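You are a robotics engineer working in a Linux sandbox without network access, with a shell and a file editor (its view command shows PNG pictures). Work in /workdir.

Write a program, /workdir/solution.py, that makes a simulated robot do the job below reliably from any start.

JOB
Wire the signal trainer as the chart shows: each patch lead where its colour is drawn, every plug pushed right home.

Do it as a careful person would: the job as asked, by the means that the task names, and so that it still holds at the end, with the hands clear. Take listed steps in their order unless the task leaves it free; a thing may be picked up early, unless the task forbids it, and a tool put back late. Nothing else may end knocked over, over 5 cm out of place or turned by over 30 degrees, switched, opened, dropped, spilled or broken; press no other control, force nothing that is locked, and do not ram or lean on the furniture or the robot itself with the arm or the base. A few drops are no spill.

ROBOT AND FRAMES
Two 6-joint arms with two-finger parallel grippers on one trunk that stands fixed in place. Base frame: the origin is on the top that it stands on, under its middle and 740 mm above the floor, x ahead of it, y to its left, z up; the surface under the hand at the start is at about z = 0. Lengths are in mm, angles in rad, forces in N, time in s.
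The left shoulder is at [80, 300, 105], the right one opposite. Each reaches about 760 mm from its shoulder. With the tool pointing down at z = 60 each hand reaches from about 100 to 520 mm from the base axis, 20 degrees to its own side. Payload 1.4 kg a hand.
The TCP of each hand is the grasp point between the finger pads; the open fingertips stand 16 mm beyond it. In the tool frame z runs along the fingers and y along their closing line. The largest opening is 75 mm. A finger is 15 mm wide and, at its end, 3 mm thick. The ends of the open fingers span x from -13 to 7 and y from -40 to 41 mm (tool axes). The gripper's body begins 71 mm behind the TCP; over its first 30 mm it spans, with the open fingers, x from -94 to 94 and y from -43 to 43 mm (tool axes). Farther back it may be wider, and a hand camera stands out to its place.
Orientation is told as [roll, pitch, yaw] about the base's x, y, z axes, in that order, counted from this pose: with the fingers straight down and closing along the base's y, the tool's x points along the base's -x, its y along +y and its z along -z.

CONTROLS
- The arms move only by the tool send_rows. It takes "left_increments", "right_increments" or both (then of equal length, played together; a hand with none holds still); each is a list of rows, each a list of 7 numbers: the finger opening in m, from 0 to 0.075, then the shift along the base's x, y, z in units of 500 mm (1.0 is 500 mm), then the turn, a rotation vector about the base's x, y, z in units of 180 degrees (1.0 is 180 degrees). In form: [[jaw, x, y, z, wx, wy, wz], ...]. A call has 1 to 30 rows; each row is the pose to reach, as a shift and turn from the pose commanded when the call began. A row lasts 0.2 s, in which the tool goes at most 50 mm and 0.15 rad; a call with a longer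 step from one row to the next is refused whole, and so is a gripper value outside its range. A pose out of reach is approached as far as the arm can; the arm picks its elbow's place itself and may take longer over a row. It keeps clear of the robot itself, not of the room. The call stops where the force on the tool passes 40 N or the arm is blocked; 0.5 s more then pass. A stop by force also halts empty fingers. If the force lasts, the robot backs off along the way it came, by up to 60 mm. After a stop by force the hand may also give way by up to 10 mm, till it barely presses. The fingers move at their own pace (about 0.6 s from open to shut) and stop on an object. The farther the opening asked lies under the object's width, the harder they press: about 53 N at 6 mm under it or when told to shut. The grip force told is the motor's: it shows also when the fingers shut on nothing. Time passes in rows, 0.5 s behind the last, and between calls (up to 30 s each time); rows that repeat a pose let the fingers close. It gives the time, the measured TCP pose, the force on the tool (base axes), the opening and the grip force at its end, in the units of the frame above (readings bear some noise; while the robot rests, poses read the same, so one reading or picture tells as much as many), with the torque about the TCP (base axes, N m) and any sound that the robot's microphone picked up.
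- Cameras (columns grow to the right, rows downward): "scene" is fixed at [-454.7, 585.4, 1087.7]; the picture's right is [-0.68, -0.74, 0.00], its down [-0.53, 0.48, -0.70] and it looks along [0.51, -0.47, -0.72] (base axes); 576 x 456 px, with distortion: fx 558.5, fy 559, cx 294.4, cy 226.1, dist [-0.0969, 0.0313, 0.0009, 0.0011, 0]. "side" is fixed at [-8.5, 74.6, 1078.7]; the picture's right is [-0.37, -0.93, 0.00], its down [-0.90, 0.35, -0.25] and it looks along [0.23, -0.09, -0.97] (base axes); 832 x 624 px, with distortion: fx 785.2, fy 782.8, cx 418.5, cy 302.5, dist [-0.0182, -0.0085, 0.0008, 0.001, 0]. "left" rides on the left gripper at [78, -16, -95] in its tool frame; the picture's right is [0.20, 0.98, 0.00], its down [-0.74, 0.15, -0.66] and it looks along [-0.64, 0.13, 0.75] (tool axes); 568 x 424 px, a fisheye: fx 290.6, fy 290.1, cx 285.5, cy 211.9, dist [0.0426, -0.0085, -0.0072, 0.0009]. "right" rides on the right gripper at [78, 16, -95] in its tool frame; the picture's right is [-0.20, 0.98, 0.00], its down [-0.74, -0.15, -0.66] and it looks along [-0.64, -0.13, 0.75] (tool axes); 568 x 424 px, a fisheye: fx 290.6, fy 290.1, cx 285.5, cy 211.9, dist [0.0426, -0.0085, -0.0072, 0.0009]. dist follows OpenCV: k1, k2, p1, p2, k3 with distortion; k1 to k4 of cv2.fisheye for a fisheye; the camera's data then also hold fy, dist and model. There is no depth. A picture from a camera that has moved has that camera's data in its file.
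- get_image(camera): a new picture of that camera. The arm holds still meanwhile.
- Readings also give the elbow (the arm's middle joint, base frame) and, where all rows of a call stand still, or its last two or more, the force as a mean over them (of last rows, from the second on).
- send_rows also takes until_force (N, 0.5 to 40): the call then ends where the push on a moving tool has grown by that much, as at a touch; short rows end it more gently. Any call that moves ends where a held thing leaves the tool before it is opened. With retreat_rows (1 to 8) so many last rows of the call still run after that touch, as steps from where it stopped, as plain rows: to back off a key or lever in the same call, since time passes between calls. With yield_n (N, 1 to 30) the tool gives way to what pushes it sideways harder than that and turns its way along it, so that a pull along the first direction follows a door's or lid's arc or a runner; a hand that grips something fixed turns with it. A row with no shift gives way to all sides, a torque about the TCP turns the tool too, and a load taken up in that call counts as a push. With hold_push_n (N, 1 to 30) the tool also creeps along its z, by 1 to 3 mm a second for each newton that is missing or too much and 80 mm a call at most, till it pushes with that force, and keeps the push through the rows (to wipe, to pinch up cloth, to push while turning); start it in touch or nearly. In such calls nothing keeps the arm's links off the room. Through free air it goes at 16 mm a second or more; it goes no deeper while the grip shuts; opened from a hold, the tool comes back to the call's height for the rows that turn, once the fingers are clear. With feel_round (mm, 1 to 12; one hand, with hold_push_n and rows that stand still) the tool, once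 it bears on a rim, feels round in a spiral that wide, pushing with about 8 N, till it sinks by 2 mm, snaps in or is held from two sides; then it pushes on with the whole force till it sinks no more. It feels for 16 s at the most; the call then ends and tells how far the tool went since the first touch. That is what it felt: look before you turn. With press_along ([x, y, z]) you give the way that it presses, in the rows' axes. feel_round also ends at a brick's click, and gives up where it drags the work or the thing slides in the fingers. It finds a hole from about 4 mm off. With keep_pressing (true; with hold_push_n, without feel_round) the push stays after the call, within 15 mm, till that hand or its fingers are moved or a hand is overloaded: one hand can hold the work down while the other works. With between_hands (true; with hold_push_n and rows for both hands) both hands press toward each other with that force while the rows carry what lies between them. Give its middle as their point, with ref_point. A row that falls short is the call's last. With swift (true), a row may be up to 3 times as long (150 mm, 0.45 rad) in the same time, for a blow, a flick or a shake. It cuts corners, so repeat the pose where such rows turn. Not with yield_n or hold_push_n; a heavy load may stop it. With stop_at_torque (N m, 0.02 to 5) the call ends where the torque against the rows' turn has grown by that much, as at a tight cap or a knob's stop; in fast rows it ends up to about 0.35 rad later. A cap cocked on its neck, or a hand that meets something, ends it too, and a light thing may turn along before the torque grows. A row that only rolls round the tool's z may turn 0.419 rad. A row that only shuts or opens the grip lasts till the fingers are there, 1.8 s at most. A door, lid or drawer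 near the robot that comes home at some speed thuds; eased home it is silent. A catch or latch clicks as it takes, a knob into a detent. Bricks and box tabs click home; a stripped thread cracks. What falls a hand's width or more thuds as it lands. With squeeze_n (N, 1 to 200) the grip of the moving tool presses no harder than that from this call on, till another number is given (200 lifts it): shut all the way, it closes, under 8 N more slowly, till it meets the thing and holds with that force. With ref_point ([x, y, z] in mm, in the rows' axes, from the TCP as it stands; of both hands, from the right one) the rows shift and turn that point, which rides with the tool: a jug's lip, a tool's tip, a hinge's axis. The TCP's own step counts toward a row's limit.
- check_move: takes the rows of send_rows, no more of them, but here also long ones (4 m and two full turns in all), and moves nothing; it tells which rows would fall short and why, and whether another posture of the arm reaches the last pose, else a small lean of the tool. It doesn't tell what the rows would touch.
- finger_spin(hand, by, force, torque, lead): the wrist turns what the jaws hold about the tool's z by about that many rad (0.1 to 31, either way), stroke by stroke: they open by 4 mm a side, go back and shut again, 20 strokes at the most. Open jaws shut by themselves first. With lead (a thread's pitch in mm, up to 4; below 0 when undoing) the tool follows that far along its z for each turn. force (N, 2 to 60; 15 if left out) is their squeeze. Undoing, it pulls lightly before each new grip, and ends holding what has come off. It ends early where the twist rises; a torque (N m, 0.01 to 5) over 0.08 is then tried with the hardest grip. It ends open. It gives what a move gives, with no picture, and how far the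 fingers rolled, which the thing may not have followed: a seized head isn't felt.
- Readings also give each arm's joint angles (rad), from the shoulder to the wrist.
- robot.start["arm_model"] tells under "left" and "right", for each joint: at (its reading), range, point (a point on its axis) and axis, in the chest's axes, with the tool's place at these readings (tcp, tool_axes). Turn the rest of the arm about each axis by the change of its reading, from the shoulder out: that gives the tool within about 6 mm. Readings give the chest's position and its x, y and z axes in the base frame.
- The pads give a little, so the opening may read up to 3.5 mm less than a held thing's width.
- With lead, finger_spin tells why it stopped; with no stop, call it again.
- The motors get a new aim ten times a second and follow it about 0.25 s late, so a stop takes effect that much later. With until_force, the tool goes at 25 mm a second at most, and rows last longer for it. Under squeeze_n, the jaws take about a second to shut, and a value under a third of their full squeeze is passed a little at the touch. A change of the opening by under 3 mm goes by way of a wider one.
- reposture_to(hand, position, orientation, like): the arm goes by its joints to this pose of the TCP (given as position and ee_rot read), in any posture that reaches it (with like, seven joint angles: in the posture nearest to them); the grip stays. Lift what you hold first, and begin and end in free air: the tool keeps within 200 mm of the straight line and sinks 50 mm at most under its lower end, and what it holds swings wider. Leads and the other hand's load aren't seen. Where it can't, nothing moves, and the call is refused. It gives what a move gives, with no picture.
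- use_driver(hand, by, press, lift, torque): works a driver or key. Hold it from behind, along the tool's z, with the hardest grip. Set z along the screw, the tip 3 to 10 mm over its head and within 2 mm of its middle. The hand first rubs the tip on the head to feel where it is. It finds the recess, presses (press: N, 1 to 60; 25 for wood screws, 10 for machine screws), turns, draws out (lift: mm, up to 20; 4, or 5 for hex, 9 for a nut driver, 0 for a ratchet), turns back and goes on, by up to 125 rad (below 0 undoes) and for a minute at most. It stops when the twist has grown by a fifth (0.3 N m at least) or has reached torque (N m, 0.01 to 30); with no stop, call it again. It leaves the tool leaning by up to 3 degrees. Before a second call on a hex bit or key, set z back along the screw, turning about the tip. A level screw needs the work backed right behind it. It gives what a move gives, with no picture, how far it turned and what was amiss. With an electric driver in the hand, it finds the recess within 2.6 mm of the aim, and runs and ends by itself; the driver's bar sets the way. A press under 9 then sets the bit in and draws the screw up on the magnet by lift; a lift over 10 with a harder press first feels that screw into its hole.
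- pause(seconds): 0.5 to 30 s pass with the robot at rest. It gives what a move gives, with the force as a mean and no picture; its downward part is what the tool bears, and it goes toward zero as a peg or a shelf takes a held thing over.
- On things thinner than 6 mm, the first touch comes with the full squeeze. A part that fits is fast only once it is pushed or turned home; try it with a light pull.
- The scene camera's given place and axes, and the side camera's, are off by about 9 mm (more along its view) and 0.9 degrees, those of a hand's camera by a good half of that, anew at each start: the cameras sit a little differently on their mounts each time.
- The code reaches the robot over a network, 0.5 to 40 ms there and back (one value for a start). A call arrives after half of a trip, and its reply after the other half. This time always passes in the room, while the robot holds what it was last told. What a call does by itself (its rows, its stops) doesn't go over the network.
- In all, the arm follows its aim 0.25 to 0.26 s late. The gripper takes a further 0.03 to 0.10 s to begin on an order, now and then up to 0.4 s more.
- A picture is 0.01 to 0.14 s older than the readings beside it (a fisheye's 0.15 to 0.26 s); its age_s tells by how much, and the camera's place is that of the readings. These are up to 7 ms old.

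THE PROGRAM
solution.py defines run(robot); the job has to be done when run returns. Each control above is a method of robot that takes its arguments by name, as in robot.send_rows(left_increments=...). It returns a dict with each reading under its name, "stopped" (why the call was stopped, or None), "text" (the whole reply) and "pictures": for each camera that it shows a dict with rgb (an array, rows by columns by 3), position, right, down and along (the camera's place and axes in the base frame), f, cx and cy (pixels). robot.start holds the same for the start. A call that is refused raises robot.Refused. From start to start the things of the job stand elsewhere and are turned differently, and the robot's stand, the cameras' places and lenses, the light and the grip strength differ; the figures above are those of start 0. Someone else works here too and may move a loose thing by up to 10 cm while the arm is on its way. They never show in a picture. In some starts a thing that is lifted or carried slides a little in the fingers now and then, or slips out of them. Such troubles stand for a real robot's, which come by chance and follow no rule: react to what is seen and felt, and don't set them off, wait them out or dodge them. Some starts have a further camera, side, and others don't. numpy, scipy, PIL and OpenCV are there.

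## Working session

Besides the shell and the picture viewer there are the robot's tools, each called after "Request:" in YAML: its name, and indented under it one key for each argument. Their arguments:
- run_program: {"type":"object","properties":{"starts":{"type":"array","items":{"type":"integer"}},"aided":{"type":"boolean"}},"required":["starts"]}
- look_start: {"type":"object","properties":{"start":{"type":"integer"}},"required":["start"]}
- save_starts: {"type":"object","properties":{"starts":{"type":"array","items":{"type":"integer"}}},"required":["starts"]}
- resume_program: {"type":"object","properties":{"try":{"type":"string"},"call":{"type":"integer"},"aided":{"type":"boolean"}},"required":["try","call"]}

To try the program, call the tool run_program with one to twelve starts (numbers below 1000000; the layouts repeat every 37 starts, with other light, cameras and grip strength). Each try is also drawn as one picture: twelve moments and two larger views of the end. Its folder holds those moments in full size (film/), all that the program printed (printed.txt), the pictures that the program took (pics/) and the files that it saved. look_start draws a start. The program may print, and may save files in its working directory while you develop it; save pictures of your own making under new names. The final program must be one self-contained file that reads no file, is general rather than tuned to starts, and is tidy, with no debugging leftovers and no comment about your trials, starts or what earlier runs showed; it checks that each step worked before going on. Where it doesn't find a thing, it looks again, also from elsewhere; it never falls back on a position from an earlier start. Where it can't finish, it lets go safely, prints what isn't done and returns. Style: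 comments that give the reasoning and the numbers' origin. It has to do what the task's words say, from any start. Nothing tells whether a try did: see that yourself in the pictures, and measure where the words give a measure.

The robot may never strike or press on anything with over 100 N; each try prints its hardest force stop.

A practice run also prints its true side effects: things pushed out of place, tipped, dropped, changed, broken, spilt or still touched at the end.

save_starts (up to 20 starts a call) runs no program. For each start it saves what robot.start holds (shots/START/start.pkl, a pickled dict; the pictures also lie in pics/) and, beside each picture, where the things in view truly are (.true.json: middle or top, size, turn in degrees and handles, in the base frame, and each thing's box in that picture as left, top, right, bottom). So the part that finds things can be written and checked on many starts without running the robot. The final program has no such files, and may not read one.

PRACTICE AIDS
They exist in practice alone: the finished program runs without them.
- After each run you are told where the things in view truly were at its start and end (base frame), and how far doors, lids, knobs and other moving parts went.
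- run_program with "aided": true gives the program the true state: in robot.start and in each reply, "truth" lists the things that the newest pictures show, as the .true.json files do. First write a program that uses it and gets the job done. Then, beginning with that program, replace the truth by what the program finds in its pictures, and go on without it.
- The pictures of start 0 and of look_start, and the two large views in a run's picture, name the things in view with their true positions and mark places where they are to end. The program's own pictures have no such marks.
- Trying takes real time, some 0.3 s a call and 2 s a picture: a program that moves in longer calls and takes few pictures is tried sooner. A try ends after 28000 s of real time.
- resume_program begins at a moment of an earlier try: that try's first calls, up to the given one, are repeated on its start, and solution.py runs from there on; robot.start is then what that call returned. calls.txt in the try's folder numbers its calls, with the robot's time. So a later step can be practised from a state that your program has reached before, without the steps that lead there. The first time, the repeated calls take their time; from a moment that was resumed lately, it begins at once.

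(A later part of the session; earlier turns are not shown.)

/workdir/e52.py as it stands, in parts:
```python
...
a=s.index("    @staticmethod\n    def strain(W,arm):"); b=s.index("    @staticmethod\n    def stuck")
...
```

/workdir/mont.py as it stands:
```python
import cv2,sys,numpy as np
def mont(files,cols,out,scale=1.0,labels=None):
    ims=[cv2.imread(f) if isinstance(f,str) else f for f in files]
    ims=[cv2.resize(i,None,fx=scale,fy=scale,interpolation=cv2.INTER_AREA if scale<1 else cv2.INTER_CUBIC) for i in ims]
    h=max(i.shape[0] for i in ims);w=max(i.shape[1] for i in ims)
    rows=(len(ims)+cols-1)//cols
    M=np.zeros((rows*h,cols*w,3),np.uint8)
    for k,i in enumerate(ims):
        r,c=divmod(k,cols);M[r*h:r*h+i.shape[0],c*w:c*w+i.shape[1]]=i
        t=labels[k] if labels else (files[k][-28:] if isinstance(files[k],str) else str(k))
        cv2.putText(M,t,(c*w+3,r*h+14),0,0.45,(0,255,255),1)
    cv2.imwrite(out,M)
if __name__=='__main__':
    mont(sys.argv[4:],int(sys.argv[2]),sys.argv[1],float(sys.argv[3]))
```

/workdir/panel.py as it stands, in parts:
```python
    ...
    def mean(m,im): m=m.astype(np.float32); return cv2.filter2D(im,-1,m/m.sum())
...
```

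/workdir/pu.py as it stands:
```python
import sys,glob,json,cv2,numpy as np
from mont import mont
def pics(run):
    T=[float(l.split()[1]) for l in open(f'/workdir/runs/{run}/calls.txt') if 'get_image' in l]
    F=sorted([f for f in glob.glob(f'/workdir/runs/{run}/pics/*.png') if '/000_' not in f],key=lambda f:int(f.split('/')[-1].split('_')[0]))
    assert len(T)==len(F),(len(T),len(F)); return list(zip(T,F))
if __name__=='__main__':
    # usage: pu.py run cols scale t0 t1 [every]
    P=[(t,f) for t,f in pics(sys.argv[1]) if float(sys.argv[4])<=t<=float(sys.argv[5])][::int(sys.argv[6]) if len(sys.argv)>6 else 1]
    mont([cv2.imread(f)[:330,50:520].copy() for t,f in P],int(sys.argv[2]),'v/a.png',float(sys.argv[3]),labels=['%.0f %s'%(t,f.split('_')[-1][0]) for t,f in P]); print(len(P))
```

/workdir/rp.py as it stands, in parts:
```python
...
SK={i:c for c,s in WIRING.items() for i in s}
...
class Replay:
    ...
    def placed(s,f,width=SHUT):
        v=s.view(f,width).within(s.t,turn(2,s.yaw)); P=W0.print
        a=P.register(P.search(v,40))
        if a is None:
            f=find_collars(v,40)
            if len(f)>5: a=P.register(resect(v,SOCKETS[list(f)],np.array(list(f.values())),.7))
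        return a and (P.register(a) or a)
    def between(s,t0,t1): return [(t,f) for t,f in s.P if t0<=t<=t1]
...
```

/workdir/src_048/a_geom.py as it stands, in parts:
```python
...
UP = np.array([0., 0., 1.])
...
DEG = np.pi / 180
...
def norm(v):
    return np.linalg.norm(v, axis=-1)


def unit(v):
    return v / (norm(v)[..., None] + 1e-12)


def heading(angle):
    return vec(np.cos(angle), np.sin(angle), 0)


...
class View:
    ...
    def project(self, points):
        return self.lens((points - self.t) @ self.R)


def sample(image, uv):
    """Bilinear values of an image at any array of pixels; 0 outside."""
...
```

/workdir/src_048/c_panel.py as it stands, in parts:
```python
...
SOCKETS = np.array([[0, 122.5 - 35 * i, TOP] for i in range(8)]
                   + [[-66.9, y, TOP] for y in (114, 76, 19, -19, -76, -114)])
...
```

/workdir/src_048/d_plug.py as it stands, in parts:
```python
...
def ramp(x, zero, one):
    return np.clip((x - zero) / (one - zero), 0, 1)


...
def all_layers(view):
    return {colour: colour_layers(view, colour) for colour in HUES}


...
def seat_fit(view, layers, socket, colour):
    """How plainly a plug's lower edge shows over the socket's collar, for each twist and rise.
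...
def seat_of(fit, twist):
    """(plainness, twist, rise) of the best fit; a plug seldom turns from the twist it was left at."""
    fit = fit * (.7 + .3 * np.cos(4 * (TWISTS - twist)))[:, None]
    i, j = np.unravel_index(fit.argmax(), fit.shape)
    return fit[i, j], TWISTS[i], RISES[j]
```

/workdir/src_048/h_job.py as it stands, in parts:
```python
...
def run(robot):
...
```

```bash
cd /workdir; cat > t99.py <<'E'
from rp import *
from mont import mont
H=np.arange(22,35,.25); TW=np.arange(0,90,3)*DEG
def shoulder(run,span):
    R=Replay(run); S={7:[],13:[]}; VV={7:[],13:[]}
    for t,f in R.between(*span):
        v=R.placed(f)
        if v is None: continue
        g=np.log(v.rgb.astype(np.float32).mean(2)+8); dark=(v.rgb.max(2)<np.percentile(v.rgb.max(2),75)*.55).astype(np.float32)
        for i in S:
            if norm(v.t-SOCKETS[i])>260 or not sample(v.sight,v.project(SOCKETS[i]+np.outer([0,26,32],UP))).all(): continue
            ray=unit(SOCKETS[i]-v.t); face=(TW[:,None]+np.arange(4)*np.pi/2)[:,None,:,None]
            out,al=heading(face),heading(face+np.pi/2)
            e=SOCKETS[i]+5.6*out+np.linspace(-3,3,7)[:,None]*al+H[:,None,None,None]*UP
            b=unit(np.cross(al,ray))*1.6
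            c,p,q=(sample(g,v.project(x)) for x in (e,e+b,e-b))
            d=sample(dark,v.project(e+b))*sample(dark,v.project(e-b))
            w=ramp(-out@unit(ray*[1,1,0]),.3,.8)
            s=(np.clip(c-np.maximum(p,q),0,.3)*d*w).mean(-1).sum(-1)
            S[i].append(s); VV[i].append((t,v))
    res=[]
    for i in S:
        A=np.array(S[i]); T=A.sum(0); k,j=np.unravel_index(T.argmax(),T.shape)
        per=sorted([(a[k].max(),H[a[k].argmax()]) for a in A],reverse=True)[:6]
        res.append('%s sock %2d n %2d shoulder %.2f twist %2.0f | '%(run,i,len(A),H[j],TW[k]/DEG)+' '.join('%.1f(%.2f)'%(h,s) for s,h in per))
    return res
if __name__=='__main__':
    from multiprocessing import Pool
    for r in Pool(2).starmap(shoulder,eval(sys.argv[1])): print('\n'.join(r))
E
time python3 t99.py "[('048_start203',(1346,1453)),('048_start207',(1594,1798)),('048_start205',(2376,2520)),('048_start206',(1629,1804)),('048_start202',(1973,2073)),('048_start204',(1622,1856)),('048_start208',(1351,1500)),('048_start209',(1307,1440)),('048_start210',(1530,1619)),('048_start211',(1096,1205))]"
```

```text
048_start203 sock  7 n  7 shoulder 27.75 twist 12 | 26.8(0.30) 28.2(0.30) 27.8(0.28) 30.8(0.11) 27.8(0.08) 34.5(0.06)
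048_start203 sock 13 n  7 shoulder 27.75 twist 54 | 28.2(0.30) 26.8(0.30) 27.2(0.26) 26.5(0.25) 27.8(0.19) 29.2(0.16)
048_start207 sock  7 n 10 shoulder 32.50 twist 72 | 32.8(0.21) 32.8(0.21) 32.5(0.21) 27.8(0.19) 32.2(0.17) 31.8(0.17)
048_start207 sock 13 n 14 shoulder 27.25 twist 54 | 27.8(0.30) 27.2(0.30) 27.0(0.30) 27.8(0.29) 26.8(0.27) 26.5(0.27)
048_start205 sock  7 n  7 shoulder 26.75 twist 21 | 26.5(0.29) 26.5(0.28) 26.8(0.27) 27.0(0.25) 27.0(0.22) 29.5(0.09)
048_start205 sock 13 n 10 shoulder 27.50 twist 51 | 28.0(0.26) 27.5(0.22) 26.0(0.20) 27.5(0.10) 28.8(0.09) 26.5(0.09)
048_start206 sock  7 n  6 shoulder 27.50 twist 30 | 27.5(0.24) 27.2(0.13) 28.0(0.13) 26.0(0.12) 28.0(0.10) 34.8(0.01)
048_start206 sock 13 n 10 shoulder 27.75 twist 78 | 28.2(0.19) 27.8(0.15) 29.0(0.13) 26.8(0.13) 26.8(0.12) 27.8(0.08)
048_start202 sock  7 n  6 shoulder 27.00 twist 15 | 27.0(0.29) 26.8(0.28) 26.8(0.25) 27.5(0.22) 26.8(0.22) 27.8(0.17)
048_start202 sock 13 n  8 shoulder 26.50 twist 78 | 26.2(0.27) 26.2(0.27) 27.2(0.18) 26.8(0.18) 27.0(0.16) 30.2(0.13)
048_start204 sock  7 n  3 shoulder 27.25 twist 21 | 27.0(0.12) 27.5(0.12) 32.8(0.07)
048_start204 sock 13 n  3 shoulder 28.00 twist 33 | 28.0(0.23) 29.8(0.18) 27.2(0.14)
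048_start208 sock  7 n  7 shoulder 27.25 twist 51 | 27.0(0.25) 26.8(0.22) 27.8(0.19) 28.2(0.14) 28.0(0.12) 33.8(0.05)
048_start208 sock 13 n  8 shoulder 27.25 twist 63 | 27.0(0.24) 27.2(0.24) 28.5(0.23) 28.5(0.21) 26.2(0.20) 27.2(0.20)
048_start209 sock  7 n  3 shoulder 27.25 twist 84 | 28.0(0.28) 27.0(0.27) 27.2(0.14)
048_start209 sock 13 n  6 shoulder 28.50 twist 33 | 29.0(0.25) 29.0(0.24) 28.0(0.23) 28.0(0.15) 30.2(0.15) 27.8(0.10)
048_start210 sock  7 n  2 shoulder 27.25 twist  6 | 27.2(0.26) 27.5(0.04)
048_start210 sock 13 n  5 shoulder 27.25 twist 57 | 27.5(0.30) 27.8(0.30) 27.2(0.29) 26.8(0.21) 28.5(0.09)
048_start211 sock  7 n  5 shoulder 27.00 twist 81 | 26.8(0.26) 26.8(0.25) 27.0(0.13) 32.8(0.06) 33.8(0.03)
048_start211 sock 13 n  6 shoulder 27.50 twist 81 | 27.8(0.28) 27.5(0.22) 26.5(0.15) 30.2(0.07) 27.8(0.06) 29.2(0.02)
real	1m52.241s
user	3m9.067s
sys	0m13.023s
```

```bash
cd /workdir; cat > t100.py <<'E'
from rp import *
from mont import mont
def crops(run,i,span,n=8):
    R=Replay(run); out=[]
    for t,f in R.between(*span):
        v=R.placed(f)
        if v is None or not sample(v.sight,v.project(SOCKETS[i]+np.outer([0,26],UP))).all(): continue
        u=v.project(SOCKETS[i]+16*UP).astype(int); w=int(.15*290*200/norm(v.t-SOCKETS[i])*2.1)
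        im=cv2.resize(cv2.getRectSubPix(v.rgb[...,::-1].copy(),(w,w),tuple(map(float,u))),(360,360),interpolation=cv2.INTER_CUBIC)
        pl,_,ri=seat_of(seat_fit(v,all_layers(v),i,SK[i]),0.)
        out.append((pl,np.clip(255*(im/255.)**.55,0,255).astype(np.uint8),'%s %.0f r %.1f/%d'%(run[9:],t,ri,100*pl)))
    out=sorted(out,key=lambda o:-o[0])[:n]
    return out+[(0,np.zeros((360,360,3),np.uint8),'')]*(n-len(out))
if __name__=='__main__':
    from multiprocessing import Pool
    J=eval(sys.argv[1]); O=sum(Pool(2).starmap(crops,J),[])
    mont([o[1] for o in O],4,'v/a.png',1.,labels=[o[2] for o in O])
E
python3 t100.py "[('048_start207',7,(1594,1798)),('048_start209',13,(1070,1440))]"
```

```text
(no output)
```

View /workdir/v/a.png

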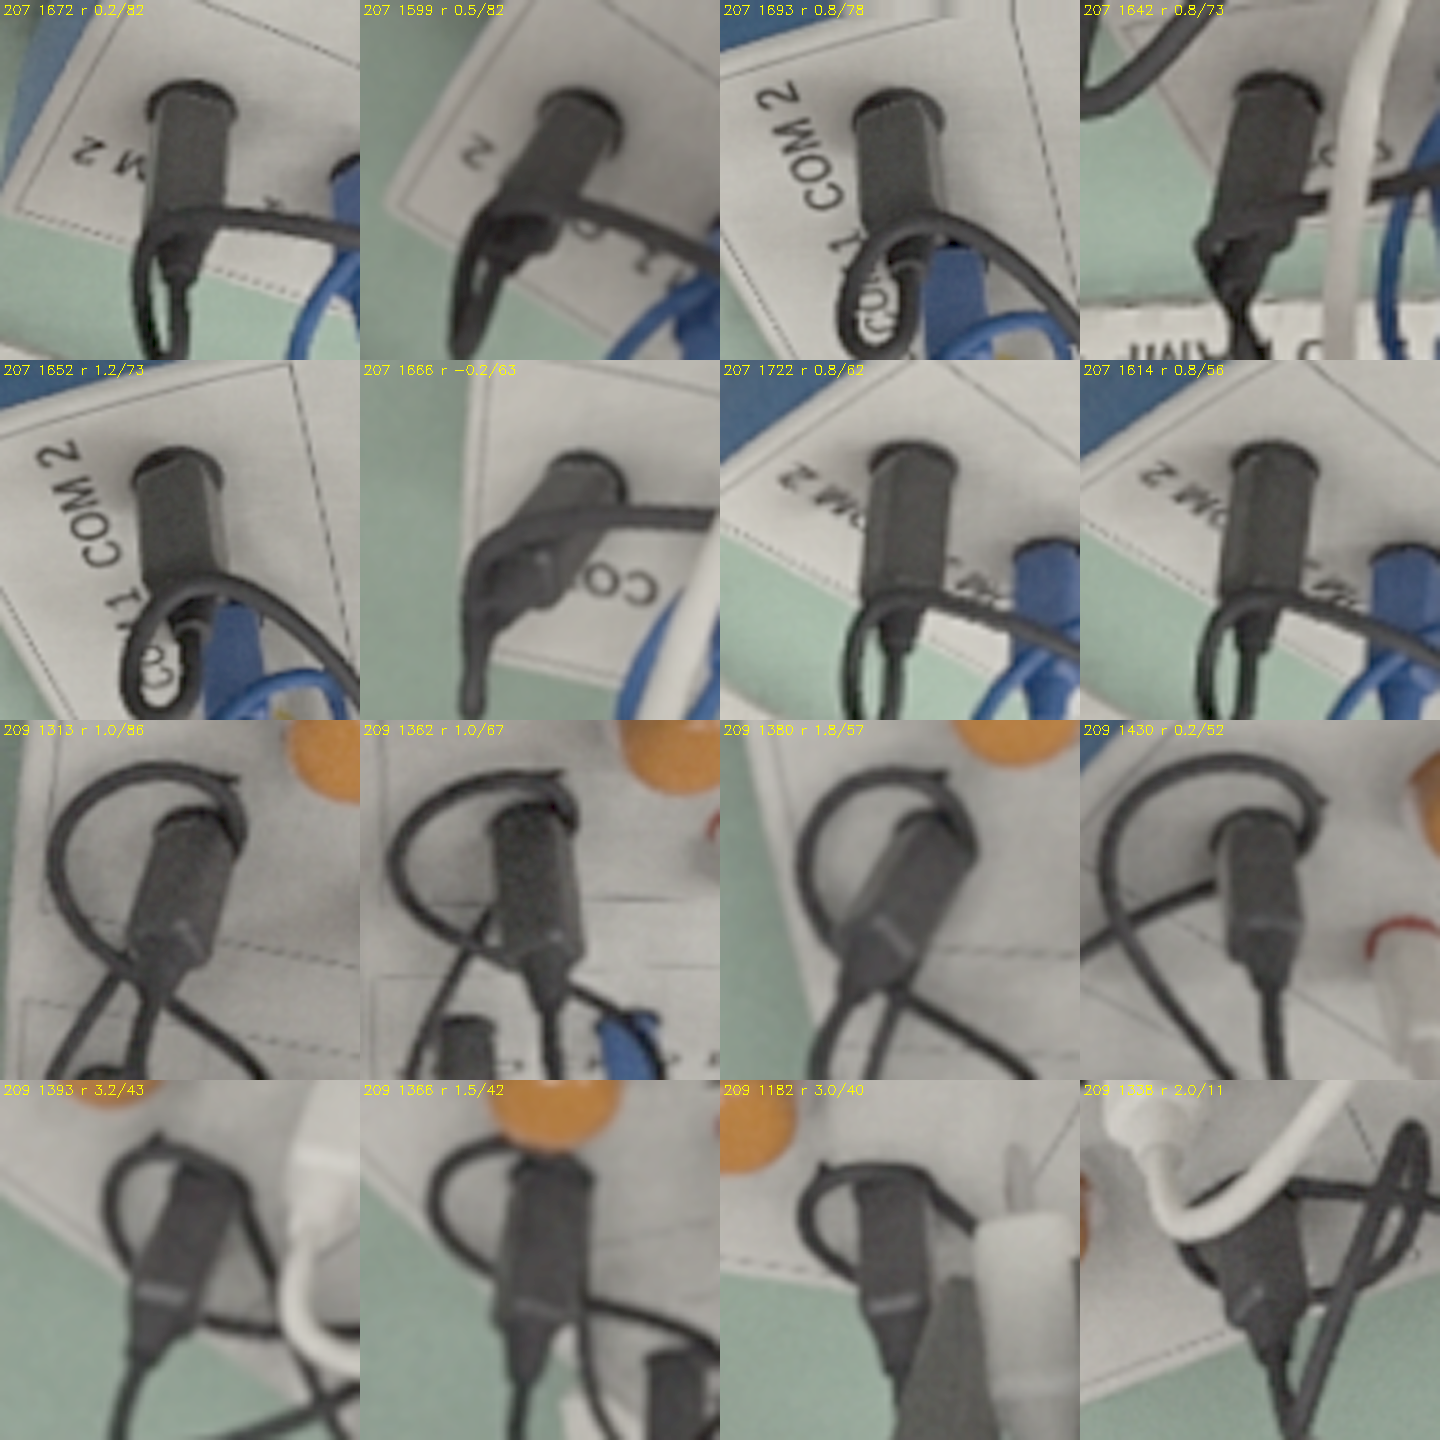

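```bash
cd /workdir; for s in 200 201 202 203 204 205 206 207 208 209 210 211; do f=runs/048_start$s/printed.txt; echo "$s slip:$(grep -c -i -E 'slipped' $f) turned:$(grep -c -i -E 'turned in|has turned|askew' $f) caught:$(grep -c -i 'caught' $f) came_down:$(grep -c 'came down' $f) | $(tail -1 $f | cut -c1-110)"; done; grep -h -i -E "slip|turned" runs/048_start2*/printed.txt | cut -c9-110 | sed -E 's/(red|green|blue|yellow|white|black) //' | sort | uniq -c | head; cmp solution.py final_048.py && echo same; grep -n -E "open\(|np\.load|pickle|imread|imwrite|truth" solution.py | head -5
```

```text
200 slip:1 turned:2 caught:2 came_down:0 |  3025 s  not done: the plug in COM 1 was not seen right home
201 slip:0 turned:1 caught:1 came_down:0 |  1618 s  all leads are plugged in as the chart shows
202 slip:1 turned:0 caught:1 came_down:0 |  2072 s  all leads are plugged in as the chart shows
203 slip:0 turned:0 caught:0 came_down:0 |  1452 s  all leads are plugged in as the chart shows
204 slip:0 turned:1 caught:0 came_down:0 |  1855 s  all leads are plugged in as the chart shows
205 slip:1 turned:1 caught:0 came_down:0 |  2519 s  all leads are plugged in as the chart shows
206 slip:0 turned:0 caught:2 came_down:3 |  1803 s  all leads are plugged in as the chart shows
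207 slip:0 turned:0 caught:1 came_down:0 |  1797 s  all leads are plugged in as the chart shows
208 slip:0 turned:0 caught:15 came_down:2 |  1499 s  all leads are plugged in as the chart shows
209 slip:0 turned:0 caught:0 came_down:1 |  1439 s  all leads are plugged in as the chart shows
210 slip:0 turned:0 caught:0 came_down:1 |  1618 s  all leads are plugged in as the chart shows
211 slip:0 turned:0 caught:0 came_down:0 |  1204 s  all leads are plugged in as the chart shows
      3  lead: the plug slipped from the fingers
      5  lead: the plug turned in the fingers
same
```

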